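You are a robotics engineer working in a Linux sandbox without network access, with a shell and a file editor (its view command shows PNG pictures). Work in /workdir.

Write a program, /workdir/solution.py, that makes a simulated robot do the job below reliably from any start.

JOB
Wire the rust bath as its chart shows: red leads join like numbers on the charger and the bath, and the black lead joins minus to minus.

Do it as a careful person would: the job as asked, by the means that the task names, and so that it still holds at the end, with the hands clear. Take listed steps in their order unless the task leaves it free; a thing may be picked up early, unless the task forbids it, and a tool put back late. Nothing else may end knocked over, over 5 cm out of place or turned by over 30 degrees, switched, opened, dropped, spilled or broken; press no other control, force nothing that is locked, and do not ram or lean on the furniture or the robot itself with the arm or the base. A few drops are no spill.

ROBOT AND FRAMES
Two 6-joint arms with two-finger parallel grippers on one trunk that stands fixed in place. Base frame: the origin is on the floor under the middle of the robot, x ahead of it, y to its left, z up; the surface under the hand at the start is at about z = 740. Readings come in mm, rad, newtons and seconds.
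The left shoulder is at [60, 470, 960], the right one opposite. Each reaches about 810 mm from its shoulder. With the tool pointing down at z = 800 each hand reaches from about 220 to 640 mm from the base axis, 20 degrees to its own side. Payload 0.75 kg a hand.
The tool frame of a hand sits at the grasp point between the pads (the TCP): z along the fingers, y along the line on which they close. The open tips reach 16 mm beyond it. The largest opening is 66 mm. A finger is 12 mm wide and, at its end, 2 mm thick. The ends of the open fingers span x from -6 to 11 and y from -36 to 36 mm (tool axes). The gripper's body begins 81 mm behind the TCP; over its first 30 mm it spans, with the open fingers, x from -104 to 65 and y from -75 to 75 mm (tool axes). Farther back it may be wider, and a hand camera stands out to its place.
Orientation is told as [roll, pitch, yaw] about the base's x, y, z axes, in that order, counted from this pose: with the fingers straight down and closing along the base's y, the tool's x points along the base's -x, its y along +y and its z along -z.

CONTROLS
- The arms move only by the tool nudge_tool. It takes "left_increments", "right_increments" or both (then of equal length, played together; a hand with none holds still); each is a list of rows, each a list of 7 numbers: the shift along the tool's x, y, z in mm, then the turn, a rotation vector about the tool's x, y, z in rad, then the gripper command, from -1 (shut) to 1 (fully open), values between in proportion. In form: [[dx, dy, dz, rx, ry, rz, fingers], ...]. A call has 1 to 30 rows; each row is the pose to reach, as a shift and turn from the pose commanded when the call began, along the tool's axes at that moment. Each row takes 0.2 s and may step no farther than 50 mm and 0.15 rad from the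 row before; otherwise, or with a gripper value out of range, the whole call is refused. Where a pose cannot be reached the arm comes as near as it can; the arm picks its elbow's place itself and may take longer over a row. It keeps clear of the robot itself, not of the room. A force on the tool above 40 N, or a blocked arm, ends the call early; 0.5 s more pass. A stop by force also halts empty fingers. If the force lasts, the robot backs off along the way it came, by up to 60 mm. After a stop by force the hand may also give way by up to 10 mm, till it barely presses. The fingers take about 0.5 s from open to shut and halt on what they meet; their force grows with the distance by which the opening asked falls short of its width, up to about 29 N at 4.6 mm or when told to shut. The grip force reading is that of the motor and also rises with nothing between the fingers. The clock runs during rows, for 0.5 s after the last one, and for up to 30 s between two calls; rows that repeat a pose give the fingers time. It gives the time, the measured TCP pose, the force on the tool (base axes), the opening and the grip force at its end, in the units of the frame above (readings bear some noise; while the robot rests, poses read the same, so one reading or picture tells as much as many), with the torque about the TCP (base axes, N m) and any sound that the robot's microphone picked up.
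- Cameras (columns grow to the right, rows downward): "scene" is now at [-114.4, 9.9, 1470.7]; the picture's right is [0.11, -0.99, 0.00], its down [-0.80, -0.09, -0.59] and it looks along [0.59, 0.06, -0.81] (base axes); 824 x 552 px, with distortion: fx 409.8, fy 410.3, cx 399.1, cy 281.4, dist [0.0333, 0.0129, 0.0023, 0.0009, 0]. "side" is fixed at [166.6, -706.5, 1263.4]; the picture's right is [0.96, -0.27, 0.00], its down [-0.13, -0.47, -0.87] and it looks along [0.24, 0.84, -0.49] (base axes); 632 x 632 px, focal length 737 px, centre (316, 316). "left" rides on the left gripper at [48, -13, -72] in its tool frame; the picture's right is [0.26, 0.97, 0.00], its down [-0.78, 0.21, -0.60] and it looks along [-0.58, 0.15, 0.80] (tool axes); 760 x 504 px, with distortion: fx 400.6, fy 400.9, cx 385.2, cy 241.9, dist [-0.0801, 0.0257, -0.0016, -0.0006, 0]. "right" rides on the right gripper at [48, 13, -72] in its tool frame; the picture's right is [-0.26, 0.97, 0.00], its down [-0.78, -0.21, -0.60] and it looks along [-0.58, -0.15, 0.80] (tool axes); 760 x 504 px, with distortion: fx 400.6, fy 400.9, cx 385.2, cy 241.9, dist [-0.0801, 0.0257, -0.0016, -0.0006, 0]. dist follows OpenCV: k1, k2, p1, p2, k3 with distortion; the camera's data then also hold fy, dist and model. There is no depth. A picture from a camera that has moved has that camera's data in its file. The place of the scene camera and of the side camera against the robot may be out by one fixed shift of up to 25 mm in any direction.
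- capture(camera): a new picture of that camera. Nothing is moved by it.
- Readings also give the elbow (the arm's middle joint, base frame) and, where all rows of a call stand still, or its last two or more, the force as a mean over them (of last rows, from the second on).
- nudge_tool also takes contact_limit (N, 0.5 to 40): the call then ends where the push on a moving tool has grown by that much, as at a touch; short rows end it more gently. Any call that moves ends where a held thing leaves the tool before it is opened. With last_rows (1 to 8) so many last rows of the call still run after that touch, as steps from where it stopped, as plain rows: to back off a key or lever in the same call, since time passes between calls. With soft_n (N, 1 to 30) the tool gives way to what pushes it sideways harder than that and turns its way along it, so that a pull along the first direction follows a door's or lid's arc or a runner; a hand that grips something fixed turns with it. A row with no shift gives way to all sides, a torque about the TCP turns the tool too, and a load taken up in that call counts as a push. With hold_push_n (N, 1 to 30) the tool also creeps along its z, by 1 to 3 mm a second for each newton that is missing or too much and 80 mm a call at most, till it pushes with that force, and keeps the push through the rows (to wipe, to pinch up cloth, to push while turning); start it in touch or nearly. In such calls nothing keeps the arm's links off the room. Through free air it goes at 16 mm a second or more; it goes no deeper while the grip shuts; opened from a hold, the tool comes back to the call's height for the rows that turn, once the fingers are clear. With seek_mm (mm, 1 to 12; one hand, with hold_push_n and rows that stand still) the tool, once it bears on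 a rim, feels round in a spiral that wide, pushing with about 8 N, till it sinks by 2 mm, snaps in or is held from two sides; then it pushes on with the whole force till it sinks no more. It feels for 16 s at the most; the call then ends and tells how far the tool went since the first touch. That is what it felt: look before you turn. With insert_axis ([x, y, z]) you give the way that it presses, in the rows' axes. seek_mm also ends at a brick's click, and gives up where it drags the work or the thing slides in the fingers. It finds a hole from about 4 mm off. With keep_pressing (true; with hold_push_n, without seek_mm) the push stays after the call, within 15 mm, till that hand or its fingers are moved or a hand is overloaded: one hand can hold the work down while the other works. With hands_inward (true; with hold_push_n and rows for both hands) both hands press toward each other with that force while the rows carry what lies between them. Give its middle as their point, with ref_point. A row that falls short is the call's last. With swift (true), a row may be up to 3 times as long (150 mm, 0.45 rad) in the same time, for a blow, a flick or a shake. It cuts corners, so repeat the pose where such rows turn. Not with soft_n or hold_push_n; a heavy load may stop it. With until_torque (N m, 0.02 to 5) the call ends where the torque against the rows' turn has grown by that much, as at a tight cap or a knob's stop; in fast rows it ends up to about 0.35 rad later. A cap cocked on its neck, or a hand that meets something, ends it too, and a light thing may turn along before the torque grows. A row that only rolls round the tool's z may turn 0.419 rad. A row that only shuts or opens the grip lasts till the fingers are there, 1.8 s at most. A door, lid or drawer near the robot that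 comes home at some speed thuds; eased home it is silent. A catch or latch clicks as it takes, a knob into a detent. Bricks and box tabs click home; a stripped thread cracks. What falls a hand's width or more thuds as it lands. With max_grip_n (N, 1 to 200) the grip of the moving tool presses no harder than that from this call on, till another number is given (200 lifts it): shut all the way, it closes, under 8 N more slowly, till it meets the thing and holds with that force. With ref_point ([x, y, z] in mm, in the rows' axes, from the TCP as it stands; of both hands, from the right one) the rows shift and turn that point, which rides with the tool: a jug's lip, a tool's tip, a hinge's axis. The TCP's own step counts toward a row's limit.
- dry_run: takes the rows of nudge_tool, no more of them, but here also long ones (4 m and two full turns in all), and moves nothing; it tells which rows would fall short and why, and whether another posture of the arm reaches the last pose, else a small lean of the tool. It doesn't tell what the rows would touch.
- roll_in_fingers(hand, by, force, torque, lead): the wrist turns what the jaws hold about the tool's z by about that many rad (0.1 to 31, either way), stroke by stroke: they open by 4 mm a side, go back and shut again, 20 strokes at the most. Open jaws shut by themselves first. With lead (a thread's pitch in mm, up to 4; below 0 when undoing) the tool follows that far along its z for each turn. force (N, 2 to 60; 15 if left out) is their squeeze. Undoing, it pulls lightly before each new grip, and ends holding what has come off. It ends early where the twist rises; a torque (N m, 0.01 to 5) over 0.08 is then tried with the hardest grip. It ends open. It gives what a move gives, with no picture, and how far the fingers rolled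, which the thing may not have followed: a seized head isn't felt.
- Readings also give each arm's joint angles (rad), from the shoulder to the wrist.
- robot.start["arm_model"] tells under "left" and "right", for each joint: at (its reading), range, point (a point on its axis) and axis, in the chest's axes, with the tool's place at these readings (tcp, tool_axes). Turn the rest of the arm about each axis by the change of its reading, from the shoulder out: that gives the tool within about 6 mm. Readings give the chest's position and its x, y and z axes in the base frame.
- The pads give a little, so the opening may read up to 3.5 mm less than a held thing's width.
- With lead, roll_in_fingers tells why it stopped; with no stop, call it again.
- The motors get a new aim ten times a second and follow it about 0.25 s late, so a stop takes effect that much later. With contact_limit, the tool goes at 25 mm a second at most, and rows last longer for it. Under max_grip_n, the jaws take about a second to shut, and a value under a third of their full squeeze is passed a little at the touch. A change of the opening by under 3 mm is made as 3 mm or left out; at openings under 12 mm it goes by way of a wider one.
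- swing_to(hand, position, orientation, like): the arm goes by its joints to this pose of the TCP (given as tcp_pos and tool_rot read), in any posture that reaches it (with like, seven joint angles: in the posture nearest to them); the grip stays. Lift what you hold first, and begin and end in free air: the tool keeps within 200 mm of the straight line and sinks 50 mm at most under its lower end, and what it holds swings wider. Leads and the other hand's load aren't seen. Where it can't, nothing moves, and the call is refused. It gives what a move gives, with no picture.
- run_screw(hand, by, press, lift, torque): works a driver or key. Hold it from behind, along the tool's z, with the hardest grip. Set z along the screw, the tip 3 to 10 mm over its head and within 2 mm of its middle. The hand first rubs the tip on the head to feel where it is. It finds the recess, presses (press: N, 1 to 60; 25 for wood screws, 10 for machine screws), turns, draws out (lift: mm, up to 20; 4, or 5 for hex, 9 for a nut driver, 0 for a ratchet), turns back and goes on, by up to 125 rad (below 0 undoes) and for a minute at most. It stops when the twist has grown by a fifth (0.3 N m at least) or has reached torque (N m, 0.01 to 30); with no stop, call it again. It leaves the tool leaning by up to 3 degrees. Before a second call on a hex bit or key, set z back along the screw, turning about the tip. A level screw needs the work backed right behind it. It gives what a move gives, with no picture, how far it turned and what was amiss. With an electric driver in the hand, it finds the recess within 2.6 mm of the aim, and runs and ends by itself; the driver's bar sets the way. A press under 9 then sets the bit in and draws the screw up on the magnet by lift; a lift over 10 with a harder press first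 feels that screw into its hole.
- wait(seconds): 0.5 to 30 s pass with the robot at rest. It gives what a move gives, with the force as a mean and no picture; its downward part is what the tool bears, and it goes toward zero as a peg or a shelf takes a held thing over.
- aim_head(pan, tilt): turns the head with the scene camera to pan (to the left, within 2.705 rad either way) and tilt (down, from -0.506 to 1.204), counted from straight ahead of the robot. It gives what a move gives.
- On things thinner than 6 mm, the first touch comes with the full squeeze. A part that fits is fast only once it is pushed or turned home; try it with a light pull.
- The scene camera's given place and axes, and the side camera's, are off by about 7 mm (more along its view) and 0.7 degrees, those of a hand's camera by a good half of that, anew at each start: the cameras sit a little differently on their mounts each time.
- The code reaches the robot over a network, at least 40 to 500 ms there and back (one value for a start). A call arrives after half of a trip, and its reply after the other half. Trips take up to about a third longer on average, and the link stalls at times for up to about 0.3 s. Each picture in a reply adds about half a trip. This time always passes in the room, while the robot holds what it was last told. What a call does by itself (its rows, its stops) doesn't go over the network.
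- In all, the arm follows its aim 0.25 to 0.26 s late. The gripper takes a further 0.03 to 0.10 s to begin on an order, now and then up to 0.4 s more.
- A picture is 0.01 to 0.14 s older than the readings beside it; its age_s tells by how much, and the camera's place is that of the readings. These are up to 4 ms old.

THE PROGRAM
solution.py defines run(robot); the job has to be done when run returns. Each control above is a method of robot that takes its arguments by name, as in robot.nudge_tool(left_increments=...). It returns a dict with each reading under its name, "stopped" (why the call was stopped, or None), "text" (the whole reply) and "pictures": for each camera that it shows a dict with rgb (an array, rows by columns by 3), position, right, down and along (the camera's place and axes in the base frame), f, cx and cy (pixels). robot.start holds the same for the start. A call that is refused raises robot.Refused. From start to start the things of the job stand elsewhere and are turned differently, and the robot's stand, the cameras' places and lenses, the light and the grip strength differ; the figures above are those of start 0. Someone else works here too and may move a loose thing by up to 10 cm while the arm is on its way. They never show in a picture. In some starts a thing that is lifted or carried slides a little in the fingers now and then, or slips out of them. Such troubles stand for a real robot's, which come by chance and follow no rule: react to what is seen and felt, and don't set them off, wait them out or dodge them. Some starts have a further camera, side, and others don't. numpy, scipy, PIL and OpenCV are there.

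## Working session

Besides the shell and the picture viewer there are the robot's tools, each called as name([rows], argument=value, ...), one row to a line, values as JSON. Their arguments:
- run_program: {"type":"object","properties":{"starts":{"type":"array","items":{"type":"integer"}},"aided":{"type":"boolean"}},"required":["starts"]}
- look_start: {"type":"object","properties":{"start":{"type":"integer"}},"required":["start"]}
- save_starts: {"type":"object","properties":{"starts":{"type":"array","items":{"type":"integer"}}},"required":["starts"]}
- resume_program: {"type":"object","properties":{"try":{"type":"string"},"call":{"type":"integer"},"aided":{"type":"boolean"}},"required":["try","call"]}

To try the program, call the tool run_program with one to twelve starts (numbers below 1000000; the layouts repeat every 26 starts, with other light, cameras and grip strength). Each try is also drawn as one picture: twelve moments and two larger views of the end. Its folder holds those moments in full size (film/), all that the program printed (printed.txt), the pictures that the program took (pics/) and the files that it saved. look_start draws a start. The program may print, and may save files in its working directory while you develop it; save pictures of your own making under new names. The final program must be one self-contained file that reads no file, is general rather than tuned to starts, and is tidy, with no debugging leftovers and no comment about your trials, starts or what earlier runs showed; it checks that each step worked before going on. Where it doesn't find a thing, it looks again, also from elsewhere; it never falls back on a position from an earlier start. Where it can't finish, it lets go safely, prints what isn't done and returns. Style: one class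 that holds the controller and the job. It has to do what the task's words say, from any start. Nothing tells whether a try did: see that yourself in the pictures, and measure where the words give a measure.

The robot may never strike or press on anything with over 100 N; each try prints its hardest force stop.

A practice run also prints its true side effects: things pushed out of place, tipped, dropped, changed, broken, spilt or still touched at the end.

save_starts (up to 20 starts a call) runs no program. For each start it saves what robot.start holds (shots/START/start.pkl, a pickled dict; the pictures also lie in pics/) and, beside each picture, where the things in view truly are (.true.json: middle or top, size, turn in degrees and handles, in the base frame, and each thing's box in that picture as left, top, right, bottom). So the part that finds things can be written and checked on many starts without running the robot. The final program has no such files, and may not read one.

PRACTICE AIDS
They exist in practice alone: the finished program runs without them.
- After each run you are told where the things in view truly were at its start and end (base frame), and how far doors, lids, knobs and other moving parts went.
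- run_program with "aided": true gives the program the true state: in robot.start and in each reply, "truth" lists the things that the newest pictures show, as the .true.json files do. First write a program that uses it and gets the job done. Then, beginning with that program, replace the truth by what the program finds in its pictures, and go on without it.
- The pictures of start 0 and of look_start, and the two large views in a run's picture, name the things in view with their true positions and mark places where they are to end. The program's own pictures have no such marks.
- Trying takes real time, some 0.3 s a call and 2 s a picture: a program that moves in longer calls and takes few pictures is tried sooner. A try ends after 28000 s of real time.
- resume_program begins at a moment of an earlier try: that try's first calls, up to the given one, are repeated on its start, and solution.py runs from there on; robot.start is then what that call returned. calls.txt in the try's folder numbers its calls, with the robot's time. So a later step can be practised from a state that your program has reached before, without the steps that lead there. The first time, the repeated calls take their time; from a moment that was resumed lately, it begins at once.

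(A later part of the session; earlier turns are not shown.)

```bash
cd /workdir && wc -l vis.py dev.py geo.py ctl.py debug.py && cat ctl.py
```

```text
  330 vis.py
  135 dev.py
   75 geo.py
 1088 ctl.py
  110 debug.py
 1738 total
class Mishap(Exception):
    """A step did not go as it should."""


class Wiring:
    """Joins the charger and the bath lead by lead, in an order that keeps the cords off the empty sockets."""

    ORDER = ("1", "2", "minus", "3", "4")
    SLANT = np.radians(51)
    TRIM = np.radians(45)
    GRAZING = np.radians(58)
    SEAT = np.array([2.4, 0, 13.6])
    SHOVES = ((4, 0, 0), (8, 0, 0), (14, 0, 0), (20, 0, 0), (25, 0, 0), (28, 0, 0), (28, 6, 0), (28, 0, 6), (28, 0, -6), (28, -8, 0),
              (31, 0, 0), (31, 9, 0), (31, 0, 0))
    LOOKOUTS = np.array([(70, 20, 85, 0.6), (45, 12, 35, 0.25), (20, 8, 13, 0)])

    def __init__(self, robot):
        self.robot = robot
        self.last = robot.start
        self.shoulder = {hand: np.array(self.last["chest position"]) + np.array(self.last["chest axes"]).T
                         @ robot.start["arm_model"][hand]["point"][1] for hand in SIDES}
        self.grip = {hand: 66. for hand in SIDES}
        self.lag = {hand: np.zeros(6) for hand in SIDES}
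        self.mount = {}
        for hand in SIDES:
            p, R = self.pose(hand)
            view = make_view(robot.start["pictures"][hand])
            at, axes = R.T @ (view.p - p), R.T @ view.R
            self.mount[hand] = Bag(told_p=at, told_R=axes, p=at, R=axes, quality=0.)
        self.offset = {hand: np.zeros(3) for hand in SIDES}
        self.devices = [charger_model(), bath_model()]
        for device in self.devices:
            device.p, device.heading, device.seen_by = None, 0., {}
            device.balked = {name: [] for name in device.sockets}
        self.plugs = []
        self.ghosts = []
        self.leads = {}
        self.failed = Counter()
        self.held = None
        self.scene = None
        self.table = np.zeros(CELLS.shape[:2], bool)

    # ---------------------------------------------------------------- moving

    def pose(self, hand):
        return (np.array(self.last[hand + "_tcp_pos"], float),
                Rotation.from_euler("xyz", self.last[hand + "_tool_rot"]).as_matrix() @ STRAIGHT_DOWN)

    def width(self, hand):
        return self.last[hand + "_grip_width"]

    def chain(self, hand, change=np.zeros(6)):
        """The tool's pose on the chest and its Jacobian, with the joints turned by change from their readings."""
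        model, angles = self.robot.start["arm_model"][hand], self.last[hand + "_joint angles"]
        R, shift, joints = np.eye(3), np.zeros(3), []
        for i, more in zip(JOINTS, change):
            axis, point = R @ model["axis"][i], R @ model["point"][i] + shift
            joints.append((axis, point))
            swing = turn(axis * (angles[i] + more - model["at"][i]))
            R, shift = swing @ R, swing @ (shift - point) + point
        p = R @ model["tcp"] + shift
        return p, R @ np.transpose(model["tool_axes"]), np.stack([np.r_[np.cross(axis, p - point), axis] for axis, point in joints], 1)

    def joint_step(self, hand, twist):
        """The turns of the joints that shift and turn the tool by twist."""
        p, R, _ = self.chain(hand)
        goal, step, weight = (p + twist[:3], turn(twist[3:]) @ R), np.zeros(6), np.repeat([1, 200], 3)
        for _ in range(3):
            *pose, J = self.chain(hand, step)
            J = J * weight[:, None]
            step = step + np.linalg.solve(J.T @ J + 25 * np.eye(6), J.T @ (twist_between(pose, goal) * weight))
        return step

    def send(self, hand, poses, origin=None, **options):
        """Plays poses, counted from origin, on one hand."""
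        p, R = origin or self.pose(hand)
        fingers = float(np.clip(self.grip[hand] / 33 - 1, -1, 1))
        rows = [[*map(float, R.T @ (q - p)), *map(float, turn_of(R.T @ Q)), fingers] for q, Q in poses]
        try:
            self.last = self.robot.nudge_tool(**{hand + "_increments": rows}, **options)
        except self.robot.Refused as refusal:
            raise Mishap(f"a move was refused: {refusal}")
        if self.last["stopped"]:
            self.lag[hand] = PLAY * [0, 1, 0, 0, 0, 0]
        if self.held and "snap" in self.last["text"]:
            self.held.home = True
        if self.held and self.held.hand == hand and self.width(hand) < 8 and not (self.held.stands or self.held.home):
            self.held.plug.p, self.held.plug.seen = np.r_[self.pose(hand)[0][:2], LYING], False
            self.held = None
            raise Mishap("the plug slipped out of the fingers")
        if self.last["stopped"]:
            raise Mishap(f"the {hand} arm was stopped: {self.last['stopped']}")

    def angles(self, hand, p, R):
        """Heading, lean and roll of a pose, with the heading counted round from the way the arm points."""
        heading, roll, lean = Rotation.from_matrix(R @ STRAIGHT_DOWN).as_euler("ZXY")
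        arm = heading_of(p - 200 * R[:, 2] - self.shoulder[hand])
        return np.array([arm + wrapped(heading - arm), -lean, roll])

    def path(self, hand, start, goal, step):
        """Poses from start to goal: in a straight line, or bowed toward the shoulder and upward as reach, room and cord ask."""
        a, b = self.angles(hand, *start), self.angles(hand, *goal)
        inward, far = level(heading_of(self.shoulder[hand] - (start[0] + goal[0]) / 2)), np.linalg.norm(goal[0] - start[0])

        def comfort(poses):
            return np.min([(self.ease(hand, p, R), self.room(hand, p - self.offset[hand], R, self.grip[hand]) / 100,
                            self.slack(p - self.offset[hand]) / 400) for p, R in poses], 0)

        enough, paths = np.minimum(comfort([start, goal]), 0.3) - [0.12, 0.04, 0.03], []
        for bow in sorted((x * inward + z * UP for x in (0, 30, 60, 100) for z in (0, 35, 70, 110)), key=np.linalg.norm):
            n = int(max((far + 3 * np.linalg.norm(bow)) / step, np.linalg.norm(b - a) / 0.115)) + 1
            poses = [(start[0] + k * (goal[0] - start[0]) + bow * np.sin(np.pi * k), tool_axes(*(a + k * (b - a))))
                     for k in np.arange(1, n + 1) / n]
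            spare = (comfort(poses) - enough).min()
            if spare >= 0 or (far < 100 and np.linalg.norm(b - a) < 0.5):
                return poses
            paths.append((spare - np.linalg.norm(bow) / 1000, poses))
        return max(paths, key=lambda path: path[0])[1]

    def move(self, hand, p, R, within=None, step=35.):
        """Goes straight to a pose through free air, then corrects on the readings till it is within so many mm."""
        for _ in range(6):
            poses = [self.pose(hand)] + self.path(hand, self.pose(hand), (p, R), step)
            if len(poses) <= 3:
                self.creep(hand, p, R)
            else:
                self.send(hand, poses[1:21])
                self.lag[hand] = PLAY * np.sign(self.joint_step(hand, 0.2 * twist_between(*poses[:21][-2:])))
            if len(poses) <= 21:
                break
        for _ in range(5):
            miss = twist_between(self.pose(hand), (p, R))
            if np.linalg.norm(miss[:3]) > 45 or np.linalg.norm(miss[3:]) > 0.25:
                raise Mishap(f"the {hand} arm fell short")
            if not within or np.linalg.norm(miss * [1, 1, 0.5, 100, 100, 100]) < within:
                break
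            self.creep(hand, p, R)

    def creep(self, hand, p, R, free=True, push=0., drag=np.zeros(3)):
        """A short, exact move. Each joint is told to go further by the lag of its friction, and by what it gives under a
        downward push and a sideways drag (N) on the held plug. In free air that lag is known anew for each joint that moves."""
        start, lag, J = self.pose(hand), self.lag[hand], self.chain(hand)[2]
        step = self.joint_step(hand, twist_between(start, (p, R)))
        way = step + self.joint_step(hand, np.r_[-2 * np.sign(push) * UP, 0, 0, 0])
        lead = np.where(np.abs(way) > 0.0008, np.sign(way) * PLAY, np.clip(lag, -PLAY, PLAY))
        if push:
            lead = lead + J.T @ np.r_[drag - push * UP, np.cross(R @ (self.held.p + TIP * self.held.axis), -push * UP)] / STIFFNESS
        knots = [lag, lead, lead + step]
        changes = [a + k * (b - a) for a, b in zip(knots, knots[1:])
                   for n in [int(np.linalg.norm(J @ (b - a) * np.repeat([1, 150], 3)) / (5 if push else 14)) + 1] for k in np.arange(1, n + 1) / n]
        self.send(hand, [self.chain(hand, change)[:2] for change in changes[-30:]], self.chain(hand, lag)[:2])
        moved = -self.joint_step(hand, twist_between(self.pose(hand), start))
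        lag = lead + step - moved
        self.lag[hand] = np.where(np.abs(moved) > 0.0026, np.sign(moved) * PLAY, np.clip(lag, -PLAY, PLAY)) if free else lag

    def lower(self, hand, p, R, doubt):
        """Lowers the hand on the vertical through p till it rests lightly on something, which is due within doubt mm of p.

        Returns how high above p it stands."""
        now = self.pose(hand)[0][2] - p[2]
        for height in np.arange(doubt + 4, -doubt - 5, -2.5):
            if height < now - 1:
                self.creep(hand, p + height * UP, R, free=height > doubt)
                before, now, force = now, self.pose(hand)[0][2] - p[2], self.last[hand + "_force"][2]
                if now > height + 2.2 and (force > 20 or now > before - 1.2 and (now < doubt + 1 or force > 12)):
                    break
        return now

    def bear(self, hand, R, push):
        """Presses the held plug down with push (N) till it sinks no further."""
        line = self.pose(hand)[0]
        for _ in range(6):
            before = self.pose(hand)[0][2]
            self.creep(hand, np.r_[line[:2], before], R, free=False, push=push)
            if self.pose(hand)[0][2] > before - 0.7:
                break

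    def set_grip(self, hand, width, force=200.):
        self.grip[hand] = width
        self.send(hand, [self.pose(hand)] * 3, max_grip_n=force)

    def park(self, hand):
        home = np.array([300., 430 * SIDES[hand], 1030])
        p, R = self.pose(hand)
        if np.linalg.norm(p - home) < 40:
            return
        try:
            if p[2] < 930:
                self.move(hand, np.r_[p[:2] - unit(p[:2] - self.shoulder[hand][:2]) * (p[0] > 380) * 30, 950], R)
            self.grip[hand] = 66.
            self.move(hand, home, STRAIGHT_DOWN, step=45.)
        except Mishap:
            try:
                self.last = self.robot.swing_to(hand=hand, position=home.tolist(), orientation=[0., 0., 0.],
                                                like=list(self.robot.start[hand + "_joint angles"]))
            except self.robot.Refused as refusal:
                raise Mishap(f"the {hand} arm can't get clear: {refusal}")

    # ---------------------------------------------------------------- reach and room

    def ease(self, hand, p, R):
        """How far the arm stays from its limits at a pose: at least 1 when at ease, below 0 when it can't get there."""
        upper, fore = 305.9, 300.
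        wrist = p - 200 * R[:, 2] - self.shoulder[hand]
        far = np.linalg.norm(wrist)
        if not 150 < far < 600:
            return -1 - abs(far - 600) / 100
        out, rise = level(heading_of(wrist)), np.arcsin(wrist[2] / far)
        shoulder = rise + np.arccos((upper ** 2 + far ** 2 - fore ** 2) / (2 * upper * far))
        slope = rise - np.arccos((fore ** 2 + far ** 2 - upper ** 2) / (2 * fore * far))
        forearm, side, z = out * np.cos(slope) + UP * np.sin(slope), np.cross(UP, out), R[:, 2]
        hinge = unit(np.cross(forearm, z))
        bend = np.arccos(np.clip(forearm @ z, -1, 1))
        twist = np.arctan2(z @ side, z @ np.cross(side, forearm))
        spin = np.arctan2(R[:, 1] @ np.cross(z, hinge), R[:, 1] @ hinge)
        facing = wrapped(heading_of(np.cross(R[:, 1], UP)) - heading_of(wrist))
        return min((598 - far) / 40, (shoulder - 0.2) / 0.1, (bend - 0.2) / 0.25, (2.12 - bend) / 0.15,
                   (2.75 - abs(twist)) / 0.3, (2.85 - max(abs(spin), abs(facing))) / 0.3)

    def socket(self, device, name):
        return device.p + turn(UP * device.heading) @ device.sockets[name]

    def slack(self, p):
        """How much cord is to spare with the held plug at p."""
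        mate = self.held and self.held.plug.mate
        return CORD - np.linalg.norm(p - (self.socket(*mate.socket) + 30 * UP if mate.socket else mate.p)) if mate else CORD

    def room(self, hand, p, R, width, but=None):
        """The gap between the gripper and the fixed or standing things, leaving aside the plug or device that it works on;
        p is in the scene camera's reckoning."""
        local, finger = gripper_points(hand, width)
        points = local @ R.T + p
        gaps = [3 * (points[~finger, 2].min() - TABLE - 7),
                box_distance(points + self.offset[hand], np.array([-130., 0, 633]), 0, [300, 900, 200]).min() - 5]
        for device in self.devices:
            if device.p is None:
                continue
            doubt = -5 if device is but else 0.08 * np.linalg.norm(local - [0, 0, 15], axis=1)
            for x, deep, wide, top in device.solids:
                centre = device.p + x * level(device.heading) + (top - 100 - device.top) * UP
                resting = finger * any(plug is but and plug.p[2] > top for plug in self.plugs)
                gaps.append((box_distance(points, centre, device.heading, [deep, wide, 100]) - doubt + 16 * resting).min())
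            gaps += [box_distance(points, self.socket(device, name) + UP * 20, 0, [7, 7, 22]).min() for name in device.filled]
            gaps.append(box_distance(points, np.array([device.p[0] + 240, 0, 850]), 0, [100, 900, 180]).min())
        for plug in self.plugs:
            if plug.socket is None and plug.seen and plug is not but and points[:, 2].min() < plug.p[2] + 33:
                gaps.append(box_distance(points, plug.p, heading_of(plug.axis), [14, 6, 6]).min() + 7)
        return min(gaps)

    def grasp(self, p, axis, slant, roll, flip=False):
        """The pose and the opening that take a lying plug, with the fingers at slant to its axis and their tips on the table."""
        R = tool_axes(heading_of(axis) + np.pi * (not flip), slant - np.pi / 2, roll)
        width = 31 - 22 * abs(roll)
        low = -np.min(np.stack(grid((-1.6, 8.3), (-width / 2 - 2, width / 2 + 2), [15]), 1) @ R[2])
        rise = unit(UP - R[:, 1] * R[2, 1])
        return p - axis * (10 if slant < 1.1 else 1) + rise * (low - 7.5) / rise[2], R, width

    def grasp_merit(self, hand, plug, p, axis, style):
        q, R, width = self.grasp(p, axis, *style)
        merit = min(1, *(self.ease(hand, q + self.offset[hand] + UP * up, R) for up in (0, 90)))
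        return min(merit, (self.room(hand, q, R, width, plug) - 2) / 12) if merit > 0 else merit

    def sure_merit(self, hand, plug, p, axis, slant, swing):
        """The merit of a grasp for plugging that still holds if the plug lies turned by swing, either way."""
< truncated lines 272-809 >
...creep(hand, np.r_[line[:2], at[2]] - Q @ tip, Q, free=False, push=force)
            at = self.pose(hand)[0] + self.pose(hand)[1] @ tip
            force += 2.5 * (rim - at[2] < depth + 1.5 and not held.home)
            depth = rim - at[2]
            if depth > 8:
                held.stands = (np.r_[line[:2], rim + TIP - 11.5], steep)
            if (home or force > (21 if depth > 3.5 else 10) or np.linalg.norm(self.last[hand + "_force"]) > 34
                    or np.linalg.norm((at - line)[:2]) > 6 or depth > 19):
                break
        self.creep(hand, *self.pose(hand), free=False)
        depth = rim - (self.pose(hand)[0] + self.pose(hand)[1] @ tip)[2]
        if depth < 6.5:
            held.stands = None
        return depth

    def shove(self):
        """Pushes a plug that stands in its socket home with the fingertips on its shoulder, for it would slide between the pads.
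        A side load jams the pin, so the hand works off the one that it feels, and then rocks about that."""
        held, hand = self.held, self.held.hand
        centre, R = held.stands
        ahead, left, drag = flat(R[:, 2]), np.cross(UP, flat(R[:, 2])), np.zeros(3)
        self.set_grip(hand, 22.)
        self.move(hand, centre + (BODY + 4.5) * UP + 3 * ahead - R @ CORNER, R, within=1.5)
        self.set_grip(hand, 0., 5.)
        line = self.pose(hand)[0]
        for push, forth, aside in self.SHOVES:
            force, home = np.array(self.last[hand + "_force"]), held.home
            if np.linalg.norm(force) > 37 or np.linalg.norm((self.pose(hand)[0] - line)[:2]) > 6:
                break
            drag = np.clip(drag + (push > 10) * 0.7 * (force * [1, 1, 0] + forth * ahead + aside * left), -14, 14)
            self.creep(hand, np.r_[line[:2], self.pose(hand)[0][2]], R, free=False, push=push, drag=drag)
            if home:
                break
        self.creep(hand, *self.pose(hand), free=False)

    def pull_out(self):
        """Lifts the held plug off a device, twisting it out of the socket if need be. Tells whether it came; if it sticks,
        the hand only lifts the device a little, and sinks again as it eases off."""
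        held, hand = self.held, self.held.hand
        if held.stands:
            centre, R = held.stands
            self.set_grip(hand, 22.)
            self.move(hand, centre - R @ self.SEAT, R, within=1.5)
            held.p = self.SEAT
            self.set_grip(hand, 0.)
        start, R = self.pose(hand)
        for i, pull in enumerate(range(2, 28, 3)):
            Q = turn(UP * 0.07 * (-1) ** i) @ R
            self.creep(hand, np.r_[start[:2], self.pose(hand)[0][2] + 4] + (R - Q) @ held.p, Q, free=False, push=-pull)
            if self.pose(hand)[0][2] > start[2] + 18:
                break
        self.creep(hand, self.pose(hand)[0], R, free=False)
        if held.stands and self.pose(hand)[0][2] < start[2] + 12:
            return False
        held.stands, held.home = None, False
        return True

    def find_hole(self, device, name, heading, drift):
        """Sets the pin on a socket and presses it in; after a miss it tries once more. Adds what it learns to drift."""
        held, hand = self.held, self.held.hand
        for again in (True, False):
            p, R = self.alight(device, name, heading, 0, drift)
            drift += 0.5 * np.clip(self.pose(hand)[0] - p, -2.5, 2.5) * [1, 1, 0]
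            depth = self.press((p + R @ (held.p + TIP * held.axis))[2])
            if depth > 3.5 or held.home:
                return
            if again:
                self.pivot(self.excess(held))
                self.sound(device, name, max(depth - 0.4, 0))

    def plug_in(self, device, name, heading):
        """From close before a socket, tries twice to get the held plug home in it. Tells whether the plug stays there."""
        held, hand, drift = self.held, self.held.hand, 0.3 * level(heading)
        for way in (1, -1):
            self.touch(device, name, heading)
            if held.hindered:
                self.sweep(device, name, heading, way)
                self.touch(device, name, heading)
            self.find_hole(device, name, heading, drift)
            if held.stands and not held.home:
                self.shove()
            if held.home:
                return True
            held.hindered |= held.stands is not None or way < 0
            if not self.pull_out():
                self.shove()
                return True
            self.gauge(self.look(hand), anew=True)
        return False

    def face(self, device, name):
        """Brings the pin close before a socket, and comes again from another side if the arm turns out to be at its limit
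        there. Returns the heading."""
        hand = self.held.hand
        for least in (-0.3, 0, 0):
            merit, heading = self.best_heading(hand, device, name)
            if merit < least:
                break
            self.approach(device, name, heading)
            if self.heading_merit(hand, device, name, heading) > np.clip(self.best_heading(hand, device, name)[0] - 0.1, 0, 0.15):
                return heading
            self.move(hand, *self.aim(device, name, heading, *self.LOOKOUTS[0]))
        raise Mishap(f"the {hand} hand can't get at the socket")

    def insert(self, device, name):
        """Plugs the held plug into a socket, from a second side if the first will not do, and lets go of it."""
        held, hand = self.held, self.held.hand
        held.socket = (device, name)
        try:
            for again in (True, False):
                heading = self.face(device, name)
                if self.plug_in(device, name, heading):
                    break
                device.balked[name].append(heading - device.heading)
                if not again:
                    raise Mishap("the plug does not go home")
                self.move(hand, *self.aim(device, name, heading, *self.LOOKOUTS[0]))
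        except Mishap:
            if not held.home:
                self.failed[hand, device.name, name] += 1
                raise
            self.creep(hand, *self.pose(hand), free=False)
        self.let_go()

    def let_go(self):
        """Leaves the held plug standing in its socket."""
        held, hand, (device, name) = self.held, self.held.hand, self.held.socket
        self.held = None
        held.plug.socket, held.plug.home, device.filled[name] = held.socket, held.home, held.plug
        self.set_grip(hand, 26.)
        p, R = self.pose(hand)
        for back, up in ((28, 16), (70, 90)):
            self.move(hand, p - back * flat(R[:, 2]) + up * UP, R)

    # ---------------------------------------------------------------- the job

    def free_places(self, plug, anchor):
        """Spots and directions on the table where a plug may be laid, with their costs, the best first; anchor is the socket
        of the lead's other end."""
        busy = np.maximum(cord_map(self.scene, RED), cord_map(self.scene, DARK)) > 0.7
        busy &= box_distance(CELLS, plug.p - 4 * plug.axis, heading_of(plug.axis), [40, 16, 99]) > 0
        gap = CELL * cv2.distanceTransform((~busy).astype(np.uint8), cv2.DIST_L2, 5)
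        solid = np.min([box_distance(CELLS, device.p, device.heading, [*device.half, 200]) for device in self.devices], 0)
        spots = CELLS[::3, ::3][(self.table & (gap > 5) & (solid > 14))[::3, ::3]] * [1, 1, 0] + LYING * UP
        spots = spots[self.open_table(self.scene.p, spots, 14)]
        index, heading = grid(np.arange(len(spots)), np.radians(np.arange(0, 360, 12)))
        spots, axes = spots[index], np.c_[np.cos(heading), np.sin(heading), 0 * heading]
        cost = np.linalg.norm(spots - plug.p, axis=1) / 250 + 0.7 * (1 - axes @ plug.axis)
        for s, t, need in ((-20, 0, 7), (-10, 0, 11), (0, 0, 11), (10, 0, 11), (20, 0, 5), (28, 0, 5), (2, 16, 7), (2, -16, 7)):
            cells = cell_of(spots + s * axes + t * np.cross(UP, axes))
            cost += 0.6 * np.maximum(1 - gap[cells] / need, 0) + 9 * (solid[cells] < need + 2)
        rear = spots - 24 * axes
        for p, axis in plug.laid:
            cost += 0.7 * np.exp(-np.linalg.norm(spots - p, axis=1) / 30 - 2 * (1 - axes @ axis))
        if anchor is not None:
            span = np.linalg.norm((rear - anchor)[:, :2], axis=1)
            cost += np.maximum(span - SLACK, 0) / 50 + 9 * (span > SLACK + 70)
        if plug.mate.socket is None:
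            cost += np.maximum(np.linalg.norm(rear - plug.mate.p, axis=1) - (CORD - 30), 0) / 70
        return [(spots[i], axes[i], cost[i]) for i in np.argsort(cost)[:6000]]

    def better_place(self, plug, taker, ways, anchor=None):
        """One of the hands in ways (each with its best grasp), and a place to which it can move a plug so that the hand
        named taker, if any, can take it for plugging, even if the cord turns it somewhat."""
        best = (np.inf,)
        for p, axis, cost in self.free_places(plug, self.socket(*plug.mate.socket) if plug.mate.socket else anchor):
            if cost > best[0]:
                break
            for hand, (own, (slant, _, flip)) in ways.items():
                merit = self.grasp_merit(hand, plug, p, axis, (slant, 0, flip)) if own > 0 else 0
                if taker and merit > 0.2:
                    merit = min(merit + 0.3, max(self.sure_merit(taker, plug, p, axis, slant, 0.4) for slant in (UPRIGHT, 1.25)))
                if merit > 0.2:
                    best = min(best, (cost + 1.5 * (1 - merit) + 1 - own, hand, p, axis), key=lambda way: way[0])
        if len(best) == 1:
            raise Mishap("there is no way to move the plug to a better place")
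        return best[1:]

    def graspable(self, plug):
        return max(self.best_grasp(hand, plug, False)[0] for hand in SIDES) > 0.05

    def shift(self, plug, taker, anchor=None):
        if not self.graspable(plug):
            return self.rake(plug)
        hand, p, axis = self.better_place(plug, taker, {hand: self.best_grasp(hand, plug, False) for hand in SIDES}, anchor)
        self.take(hand, plug, False)
        self.lay(p, axis, 12)

    def put_back(self):
        """After a mishap, lays down the plug that a hand still holds."""
        held, hand = self.held, self.held.hand
        start, R = self.pose(hand)
        if start[2] < 940:
            if not self.pull_out():
                return self.let_go()
            self.move(hand, np.r_[start[:2] - 30 * unit(start[:2] - self.shoulder[hand][:2]), min(start[2] + 90, 970)], R)
        self.lay(*self.better_place(held.plug, hand, {hand: (1, held.style)})[1:], 28)

    def way(self, plug, device, name):
        """The cost of putting a plug into a socket, the hand that does it, and whether it can take the plug as it lies."""
        ways = []
        for hand in SIDES:
            reach = self.best_heading(hand, device, name)[0]
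            take = self.best_grasp(hand, plug, True)[0]
            cost = 2 * (1 - reach) + 50 * (reach <= 0.1) + 1.5 * self.failed[hand, device.name, name]
            ways.append((cost + (1 - take if take > 0.15 else 3), hand, take > 0.15))
        return min(ways)

    def whole_leads(self, name):
        """The plugs of the known leads that are not yet spoken for and have the colour for these sockets."""
        return [plug for plug in self.plugs if plug.colour == (DARK if name == "minus" else RED)
                and plug.mate and not any(end is plug or end is plug.mate for end in self.leads.values())]

    def choose_plug(self, device, name):
        """The plug for a socket. Like-named sockets get the nearest loose lead of their colour, and each its nearer end."""
        if name not in self.leads:
            if not self.whole_leads(name):
                self.search(np.array([200, self.devices[0].p[1] + 130, LYING]), lambda: self.whole_leads(name))
            self.leads[name] = min(self.whole_leads(name), key=lambda plug: plug.p[0] + plug.mate.p[0])
        ends = [plug for plug in (self.leads[name], self.leads[name].mate) if plug.socket is None]
        return max(ends, key=lambda plug: plug.p[1] if device is self.devices[0] else -plug.p[1])

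    def dragged_well(self, plug, socket):
        """Whether a plug stays clear of the devices when its other end drags it toward a socket."""
        away = (plug.p - socket) * [1, 1, 0]
        pull = np.linalg.norm(away) - TRAIL
        return pull < 25 or all(box_distance(plug.p - pull * unit(away), device.p, device.heading, [*device.half, 200]) > 27 for device in self.devices)

    def advance(self, device, name):
        """Takes the next step toward filling a socket: plugs its plug in, or lays one end of its lead ready."""
        plug = self.choose_plug(device, name)
        if not plug.seen:
            plug.stirred = True
            self.search(plug.p, lambda: plug.seen)
        mate, socket = plug.mate, self.socket(device, name)
        _, hand, ready = self.way(plug, device, name)
        if not ready:
            self.shift(plug, hand)
        elif mate.seen and len(mate.tried + mate.laid) < 2 and not self.dragged_well(mate, socket):
            self.shift(mate, self.way(mate, self.devices[device is self.devices[0]], name)[1], socket)
        else:
            self.take(hand, plug, True)
            self.trim(device, name)
            self.insert(device, name)

    def recover(self):
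        """Leaves both hands empty."""
        for _ in range(2):
            try:
                if self.held:
                    self.put_back()
            except Mishap as mishap:
                print(mishap)
        self.held = None
        for hand in SIDES:
            if self.grip[hand] < 20:
                try:
                    self.set_grip(hand, 30.)
                except Mishap as mishap:
                    print(mishap)

    def sockets(self):
        return [(device, name) for name in self.ORDER for device in self.devices]

    def run(self):
        """Fills the sockets in their order; one that keeps failing is put off."""
        steps, mishaps = Counter(), 0
        while mishaps < 40:
            try:
                self.survey()
                due = [(device, name) for device, name in self.sockets() if name not in device.filled and steps[device.name, name] < 14]
                if not due:
                    break
                device, name = min(due, key=lambda socket: len(socket[0].balked[socket[1]]) // 4)
                steps[device.name, name] += 1
                self.advance(device, name)
            except Mishap as mishap:
                print(f"mishap: {mishap}")
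                mishaps += 1
                self.recover()
        undone = ", ".join(f"{name} of the {device.name} {'did not snap home' if name in device.filled else 'is empty'}"
                           for device, name in self.sockets() if not (name in device.filled and device.filled[name].home))
        print(f"not wired: {undone}" if undone else "all five leads are plugged in")


def run(robot):
    Wiring(robot).run()
```

```bash
cd /workdir && cat vis.py
```

```text
from collections import Counter
from types import SimpleNamespace as Bag
import cv2
import numpy as np
from scipy.optimize import linear_sum_assignment
from scipy.sparse import coo_matrix
from scipy.sparse.csgraph import dijkstra
from scipy.spatial.transform import Rotation

UP = np.array([0., 0., 1.])
RED, GOLD, DARK, GREEN, BLUE, WHITE = range(6)


def unit(v):
    v = np.asarray(v, float)
    return v / np.maximum(np.linalg.norm(v, axis=-1, keepdims=True), 1e-9)


def flat(v):
    return unit(v * np.array([1, 1, 0]))


def turn(v):
    return Rotation.from_rotvec(v).as_matrix()


def turn_of(R):
    return Rotation.from_matrix(R).as_rotvec()


def ramp(v, low, high):
    return np.clip((v - low) / (high - low), 0, 1)


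def make_view(pic):
    """A picture with its camera, its edge channels and its colour classes."""
    u, _, vt = np.linalg.svd(np.stack([pic["right"], pic["down"], pic["along"]], 1))
    rgb = cv2.GaussianBlur(pic["rgb"].astype(np.float32), (0, 0), 0.6)
    few = rgb[::4, ::4].reshape(-1, 3) + 1
    tint = few / few.mean(1, keepdims=True)
    neutral = (np.abs(tint - 1).max(1) < 0.12) & (few.mean(1) > 85)
    bright = 170.
    if neutral.sum() > 200:
        rgb /= np.median(tint[neutral], 0).astype(np.float32)
        bright = np.median(few[neutral].mean(1))
    r, g, b = cv2.split(rgb)
    grey = (r + g + b) / 3
    red = ramp((r - np.maximum(g, b)) / (r + 30), 0.24, 0.42)
    gold = ramp((g - b) / (g + 30), 0.07, 0.2) * (1 - red)
    blue = ramp((b - r) / (b + 30), 0.08, 0.2)
    pale = 1 - np.maximum(np.maximum(red, gold), blue)
    return Bag(rgb=pic["rgb"], p=np.array(pic["position"], float), R=u @ vt, hidden=np.zeros(r.shape, bool),
               f=np.array([pic["f"], pic.get("fy", pic["f"])]), c=np.array([pic["cx"], pic["cy"]]),
               dist=np.array(pic.get("dist", np.zeros(5)), float),
               edge=np.stack([r - g, 1.5 * (g - b), -110 * np.log(grey + 15), g, 1.5 * (b - r), np.minimum(g, r)]),
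               hue=np.stack([220 * (r - g) / (r + g + 20), 330 * (g - b) / (g + b + 20), -110 * np.log(grey + 15)]),
               paint=np.stack([red, gold, ramp(grey / bright, 0.66, 0.5) * pale, 0 * red, blue,
                               ramp(grey / bright, 0.6, 0.85) * pale]))


def project(view, points):
    q = (np.asarray(points, float) - view.p) @ view.R
    depth = np.maximum(q[..., 2], 1e-3)
    x, y = np.clip(q[..., 0] / depth, -2, 2), np.clip(q[..., 1] / depth, -2, 2)
    k1, k2, p1, p2, k3 = view.dist
    r2 = x * x + y * y
    k = 1 + r2 * (k1 + r2 * (k2 + r2 * k3))
    return view.c + view.f * np.stack([x * k + 2 * p1 * x * y + p2 * (r2 + 2 * x * x),
                                       y * k + p1 * (r2 + 2 * y * y) + 2 * p2 * x * y], -1)


def rays(view, pixels):
    K = np.array([[view.f[0], 0, view.c[0]], [0, view.f[1], view.c[1]], [0, 0, 1]])
    n = cv2.undistortPoints(np.asarray(pixels, float).reshape(-1, 1, 2), K, view.dist)[:, 0]
    return np.c_[n, np.ones(len(n))] @ view.R.T


def on_level(view, pixels, z):
    r = rays(view, pixels)
    return view.p + r * (z - view.p[2]) / np.minimum(r[:, 2:], -1e-3)


def inside(view, px, rim=1):
    h, w = view.rgb.shape[:2]
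    return (px[..., 0] >= rim) & (px[..., 0] < w - 1 - rim) & (px[..., 1] >= rim) & (px[..., 1] < h - 1 - rim)


def in_sight(view, px, rim=2):
    h, w = view.hidden.shape
    return inside(view, px, rim) & ~view.hidden[np.clip(px[..., 1], 0, h - 1).astype(int), np.clip(px[..., 0], 0, w - 1).astype(int)]


def grid(*ranges):
    return [g.ravel() for g in np.meshgrid(*ranges)]


def sample(stack, layer, px):
    x = np.clip(px[..., 0], 0, stack.shape[2] - 1.001)
    y = np.clip(px[..., 1], 0, stack.shape[1] - 1.001)
    i, j = y.astype(int), x.astype(int)
    x, y = x - j, y - i
    return ((stack[layer, i, j] * (1 - x) + stack[layer, i, j + 1] * x) * (1 - y)
            + (stack[layer, i + 1, j] * (1 - x) + stack[layer, i + 1, j + 1] * x) * y)


def find_edges(view, outline, reach):
    """For each outline point, the nearest place along its normal where its channel falls."""
    points, along, layer = outline[:, :3], outline[:, 3:6], outline[:, 6].astype(int)
    px = project(view, points)
    t = unit(project(view, points + 0.05 * along) - px)
    normal = np.stack([-t[:, 1], t[:, 0]], 1)
    steps = np.arange(-reach - 1.5, reach + 1.6, 0.5)
    line = px[:, None] + normal[:, None] * steps[:, None]
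    profile = sum(sample(view.edge, layer[:, None], line + k * t[:, None]) for k in (-1, 0, 1)) / 3
    fall = profile[:, :-4] - profile[:, 4:]
    steps = steps[2:-2]
    peak = (fall[:, 1:-1] >= fall[:, :-2]) & (fall[:, 1:-1] >= fall[:, 2:]) & in_sight(view, line[:, 3:-3])
    merit = np.where(peak, np.sqrt(np.maximum(fall[:, 1:-1], 0)) * (1 - 0.4 * (steps[1:-1] / reach) ** 2), 0)
    k, n = merit.argmax(1) + 1, np.arange(len(px))
    a, b, c = fall[n, k - 1], fall[n, k], fall[n, k + 1]
    offset = steps[k] + 0.25 * np.clip((a - c) / np.minimum(a - 2 * b + c, -1e-6), -1, 1)
    return px + normal * offset[:, None], normal, ramp(b, 8, 28) * (merit.max(1) > 0)


def edge_support(view, outline, shifts, turns, gap):
    """For each of several poses of an outline, the share of it that has an edge within gap pixels."""
    points = outline[:, :3] @ turns.transpose(0, 2, 1) + shifts[:, None]
    px = project(view, points)
    t = unit(project(view, points + 0.05 * outline[:, 3:6] @ turns.transpose(0, 2, 1)) - px)
    normal = gap * np.stack([-t[..., 1], t[..., 0]], -1)
    layer = outline[:, 6].astype(int)
    fall = sample(view.edge, layer, px - normal) - sample(view.edge, layer, px + normal)
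    return (np.sqrt(ramp(fall, 5, 120)) * in_sight(view, px)).mean(1)


def fit_outline(view, outline_of, spread, reaches):
    """Fits the parameters of an outline to the picture; spread is their prior deviation about zero."""
    spread = np.asarray(spread, float)
    x = np.zeros(len(spread))
    for reach in reaches:
        outline = outline_of(x)
        found, normal, trust = find_edges(view, outline, reach)
        px = project(view, outline[:, :3])
        miss = ((found - px) * normal).sum(1)
        J = np.stack([((project(view, outline_of(x + d)[:, :3]) - px) * normal).sum(1) * 100
                      for d in np.diag(spread / 100)], 1)
        step = np.zeros(len(x))
        for scale in (reach / 2, reach / 3, reach / 4, reach / 5):
            w = trust / (1 + ((miss - J @ step) / max(scale, 0.6)) ** 2) ** 2
            info = J.T @ (J * w[:, None]) + np.eye(len(x))
            step = np.linalg.solve(info, J.T @ (w * miss) - x / spread)
        x = x + step * spread
    return Bag(x=x, good=trust * (np.abs(miss - J @ step) < 1.3), shown=in_sight(view, px, 3))


def circle(x, y, radius, layer, n):
    a = np.arange(n) * 2 * np.pi / n
    return np.c_[x + radius * np.cos(a), y + radius * np.sin(a), 0 * a, -np.sin(a), np.cos(a), 0 * a, np.full(n, layer)]


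def placed(outline, p, R):
    return np.c_[outline[:, :3] @ R.T + p, outline[:, 3:6] @ R.T, outline[:, 6]]


def strip(a, b, n, layer):
    a, b = np.asarray(a, float), np.asarray(b, float)
    at = a + (b - a) * (np.arange(n)[:, None] + 0.5) / n
    return np.c_[at, np.tile(unit(b - a), (n, 1)), np.full(n, layer)]


def finger_outline(width):
    """The edges of both fingers that the hand's camera sees, in tool axes."""
    parts = []
    for side in (1, -1):
        at = np.array([(14.3, 15.1, -15), (8.5, 2.5, 14), (8, 0, 15), (-1.3, 0, 15), (-2, 0.1, 14), (-14.2, 3.5, -20)])
        at = (at + [0, width / 2, 0]) * [1, side, 1]
        part = np.vstack([strip(at[0], at[1], 14, DARK), strip(at[2], at[3], 5, DARK), strip(at[4], at[5], 14, DARK)])
        part[:, 3:6] *= side
        parts.append(part)
    return np.vstack(parts)


def finger_mask(view, p, R, width, sides=(1, -1)):
    mask = np.zeros(view.rgb.shape[:2], np.uint8)
    tip = [(8.3, 0, 15), (8.3, 2, 15), (-1.6, 0, 15), (-25, 6.5, -50), (16, 19, -24), (14.3, 3, -15), (23, 6, -45), (0, 22, -50)]
    root = [(16, 19, -24), (25, 23, -38), (27, 23, -50), (23, 6, -45), (-25, 6.5, -50), (-25, 25, -65), (20, 40, -62), (20, 4, -62)]
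    for side in sides:
        for part in (tip, root):
            px = project(view, p + ((np.array(part) + [0, width / 2, 0]) * [1, side, 1]) @ R.T)
            cv2.fillConvexPoly(mask, cv2.convexHull(px.round().astype(np.int32)), 1)
    return cv2.dilate(mask, np.ones((3, 3), np.uint8)).astype(bool)


BODY, TIP, PIN = 14.5, 30.5, 1.85
ENDS = slice(-17, None)


def plug_outline(eye, centre, axis, colour):
    """The silhouette of a banana plug seen from eye; centre is the middle of its body, axis points to the pin.

    The sides come first, then the ENDS of the body and of the pin."""
    half, body, pin, tip = BODY, 7.5, PIN, TIP
    across = unit(np.cross(centre - eye, axis))
    away = np.cross(axis, across)
    range_ = (centre - eye) @ away
    parts = []
    for s0, r0, s1, r1, n, layer in ((1.5 - half, body, half - 1.5, body, 12, colour), (half + 3, pin, tip - 2, pin, 8, GOLD),
                                     (-22.5, 3.1, -half - 3, 3.95, 5, colour)):
        for side in (1, -1):
            lean = r0 / range_
            out = side * across * np.sqrt(1 - lean ** 2) - away * lean
            ends = [centre + s0 * axis + r0 * out, centre + s1 * axis + r1 * out]
            parts.append(strip(*ends[::side], n, layer))
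    for s, r, end, angles, layer in ((half, body, 1, (-.95, -.75, -.55, .55, .75, .95), colour), (-half, body, -1, (-1.1, -.9, .9, 1.1), colour)):
        a = np.array(angles)[:, None]
        rim = away * -np.sign((centre + s * axis - eye) @ axis) * end
        at = centre + s * axis + r * (np.sin(a) * across + np.cos(a) * rim)
        parts.append(np.c_[at, -end * (np.cos(a) * across - np.sin(a) * rim), np.full(len(a), layer)])
    a = np.linspace(-0.9, 0.9, 7)[:, None]
    ball = centre + (tip - pin) * axis
    ahead = np.cross(across, unit(ball - eye))
    parts.append(np.c_[ball + pin * (np.sin(a) * across + np.cos(a) * ahead), np.sin(a) * ahead - np.cos(a) * across, np.full(7, GOLD)])
    return np.vstack(parts)


def plug_score(view, centres, axes, colour):
    """How well plugs at these poses agree with the colours of the picture, from 0 to 1."""
    across = unit(np.cross(centres - view.p, axes))
    pad = 2 * np.linalg.norm(centres[0] - view.p) / view.f[0]
    groups = (([(s, t) for s in (-10, -5, 0, 5, 10) for t in (-4, 0, 4)], colour, 1, 0),
              ([(-18, 0), (-21, 0)], colour, 1, 0.3),
              ([(20, 0), (23, 0), (26, 0)], GOLD, 1, 0.4),
              ([(s, t * (10.5 + pad)) for s in (-9, 0, 9) for t in (-1, 1)], colour, 0, 0),
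              ([(s, t * (6 + pad)) for s in (17 + pad, 25, -20 - pad) for t in (-1, 1)] + [(25, 0), (34, 0)], colour, 0, 0),
              ([(24, -5 - pad), (24, 5 + pad), (35 + pad, 0)], GOLD, 0, 0.6))
    score = 1.0
    for spots, layer, wanted, floor in groups:
        s, t = np.array(spots, float).T
        px = project(view, centres[:, None] + s[:, None] * axes[:, None] + t[:, None] * across[:, None])
        match = np.where(in_sight(view, px), 1 - np.abs(sample(view.paint, layer, px) - wanted), 0.2 if wanted else 0.8)
        score = score * (floor + (1 - floor) * match.mean(1))
    return score


def fit_lying(view, p, axis, colour, lift):
    """Sharpens the pose of a lying plug on its outline; its height may be out by lift."""
    grain = np.linalg.norm(p - view.p) / view.f[0]
    yaw, ahead, aside = grid(np.radians(np.arange(-12, 13, 3)), np.arange(-4, 4.1), np.arange(-4.2, 4.3, 0.7))
    shifts = p + ahead[:, None] * flat(axis) + aside[:, None] * np.cross(UP, flat(axis))
    turns = turn(yaw[:, None] * UP)
    best = edge_support(view, placed(plug_outline(view.p, p, axis, colour), -p, np.eye(3)), shifts, turns, max(1.3, 0.8 / grain)).argmax()
    p, axis = shifts[best], turns[best] @ axis

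    def pose(x):
        return p + x[:3], unit(axis + x[3] * np.cross(UP, axis) + x[4] * UP)

    fit = fit_outline(view, lambda x: plug_outline(view.p, *pose(x), colour), [4, 4, lift, .15, 0.02 * lift + 0.02], [max(2., 1.3 / grain), 2, 2, 2])
    p, axis = pose(fit.x)
    return Bag(p=p, axis=axis, colour=colour, paint=plug_score(view, p[None], axis[None], colour)[0],
               edges=fit.good.sum() / (0.7 * fit.shown.sum() + 0.3 * len(fit.good)))


def fit_resting(view, p, axis, colour, lift):
    """Like fit_lying, but a plug that is seen from close by may also lie tilted across a cord, or hang from its own."""
    best = fit_lying(view, p, flat(axis), colour, lift)
    if np.linalg.norm(p - view.p) < 260 and 0.3 < best.edges < 0.8:
        sight = (view.p - p) / (view.p - p)[2]
        tilted = [fit_lying(view, p + rise * sight, unit(flat(axis) + tilt * UP), colour, lift)
                  for tilt, rise in ((-0.4, 0), (-0.4, 7), (0.4, 0), (0.4, 7), (-0.8, 12), (-1.3, 18))]
        best = max([best] + [fit for fit in tilted if fit.edges > best.edges + 0.1], key=lambda fit: fit.edges)
    return best


def alike(a, b, reach):
    """Whether two plugs have one colour and lie the same way within reach (mm) of each other."""
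    return a.colour == b.colour and np.linalg.norm(a.p - b.p) < reach and a.axis @ b.axis > 0.8


def lying_plugs(view, z=747.5, lift=6., allowed=lambda spots: True):
    """The plugs that lie level at height z."""
    yaw, ahead, aside = grid(np.radians(np.arange(0, 360, 8)), np.arange(-9, 10, 3), (-2, 0, 2))
    axes = np.c_[np.cos(yaw), np.sin(yaw), 0 * yaw]
    shifts = ahead[:, None] * axes + aside[:, None] * np.cross(UP, axes)
    plugs = []
    for colour in (RED, DARK):
        depth = cv2.distanceTransform(((view.paint[colour] > 0.5) & ~view.hidden).astype(np.uint8), cv2.DIST_L2, 5)
        rows, columns = np.nonzero((depth >= cv2.dilate(depth, np.ones((5, 5), np.uint8))) & (depth > 1.5))
        if not len(rows):
            continue
        spots = on_level(view, np.c_[columns, rows], z)
        radius = depth[rows, columns] * ((spots - view.p) @ view.R[:, 2]) / view.f[0]
        keep = (radius > 4) & (radius < 14) & (np.abs(spots[:, 0] - 450) < 300) & (np.abs(spots[:, 1]) < 600) & allowed(spots)
        tried = np.zeros((0, 3))
        for spot in spots[keep][np.argsort(-radius[keep])]:
            if (np.linalg.norm(tried - spot, axis=1) < 7).any():
                continue
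            tried = np.vstack([tried, spot])
            score = plug_score(view, spot + shifts, axes, colour)
            if score.max() > 0.25:
                best = (score > 0.9 * score.max()) & (axes @ axes[score.argmax()] > 0)
                plugs.append(fit_resting(view, spot + shifts[best].mean(0), axes[best].mean(0), colour, lift))
    plugs.sort(key=lambda plug: -plug.edges * plug.paint ** 0.5)
    return [a for i, a in enumerate(plugs) if all(np.linalg.norm(a.p - b.p) > 14 for b in plugs[:i])]


CELL = 2.5
CELLS = np.stack(np.meshgrid(np.arange(160, 680, CELL), np.arange(-480, 560, CELL), [742.], indexing="ij"), -1)[:, :, 0]


def cell_of(points):
    at = np.round((points[..., :2] - CELLS[0, 0, :2]) / CELL).astype(int)
    return np.clip(at[..., 0], 0, CELLS.shape[0] - 1), np.clip(at[..., 1], 0, CELLS.shape[1] - 1)


def cord_map(view, colour):
    """How much each cell of the table looks like a cord or a plug of this colour, from 0 to 1."""
    tone = sample(view.edge, colour, project(view, CELLS)).astype(np.float32)
    return ramp(cv2.morphologyEx(tone, cv2.MORPH_TOPHAT, np.ones((11, 11), np.uint8)), 12, 40)


def cord_lengths(view, ends, colour):
    """The lengths of the ways between cord ends on the table, where bare table counts many times over."""
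    toll = 21 - 20 * cord_map(view, colour)
    index = np.arange(toll.size).reshape(toll.shape)
    links = [(index[:-1], index[1:], 1), (index[:, :-1], index[:, 1:], 1), (index[:-1, :-1], index[1:, 1:], 1.41), (index[:-1, 1:], index[1:, :-1], 1.41)]
    a, b = (np.concatenate([link[i].ravel() for link in links]) for i in (0, 1))
    steps = np.concatenate([np.full(link[0].size, link[2] * CELL) for link in links])
    graph = coo_matrix((steps * (toll.ravel()[a] + toll.ravel()[b]) / 2, (a, b)), (toll.size, toll.size))
    nodes = index[cell_of(ends)]
    return dijkstra(graph, directed=False, indices=nodes)[:, nodes]
```

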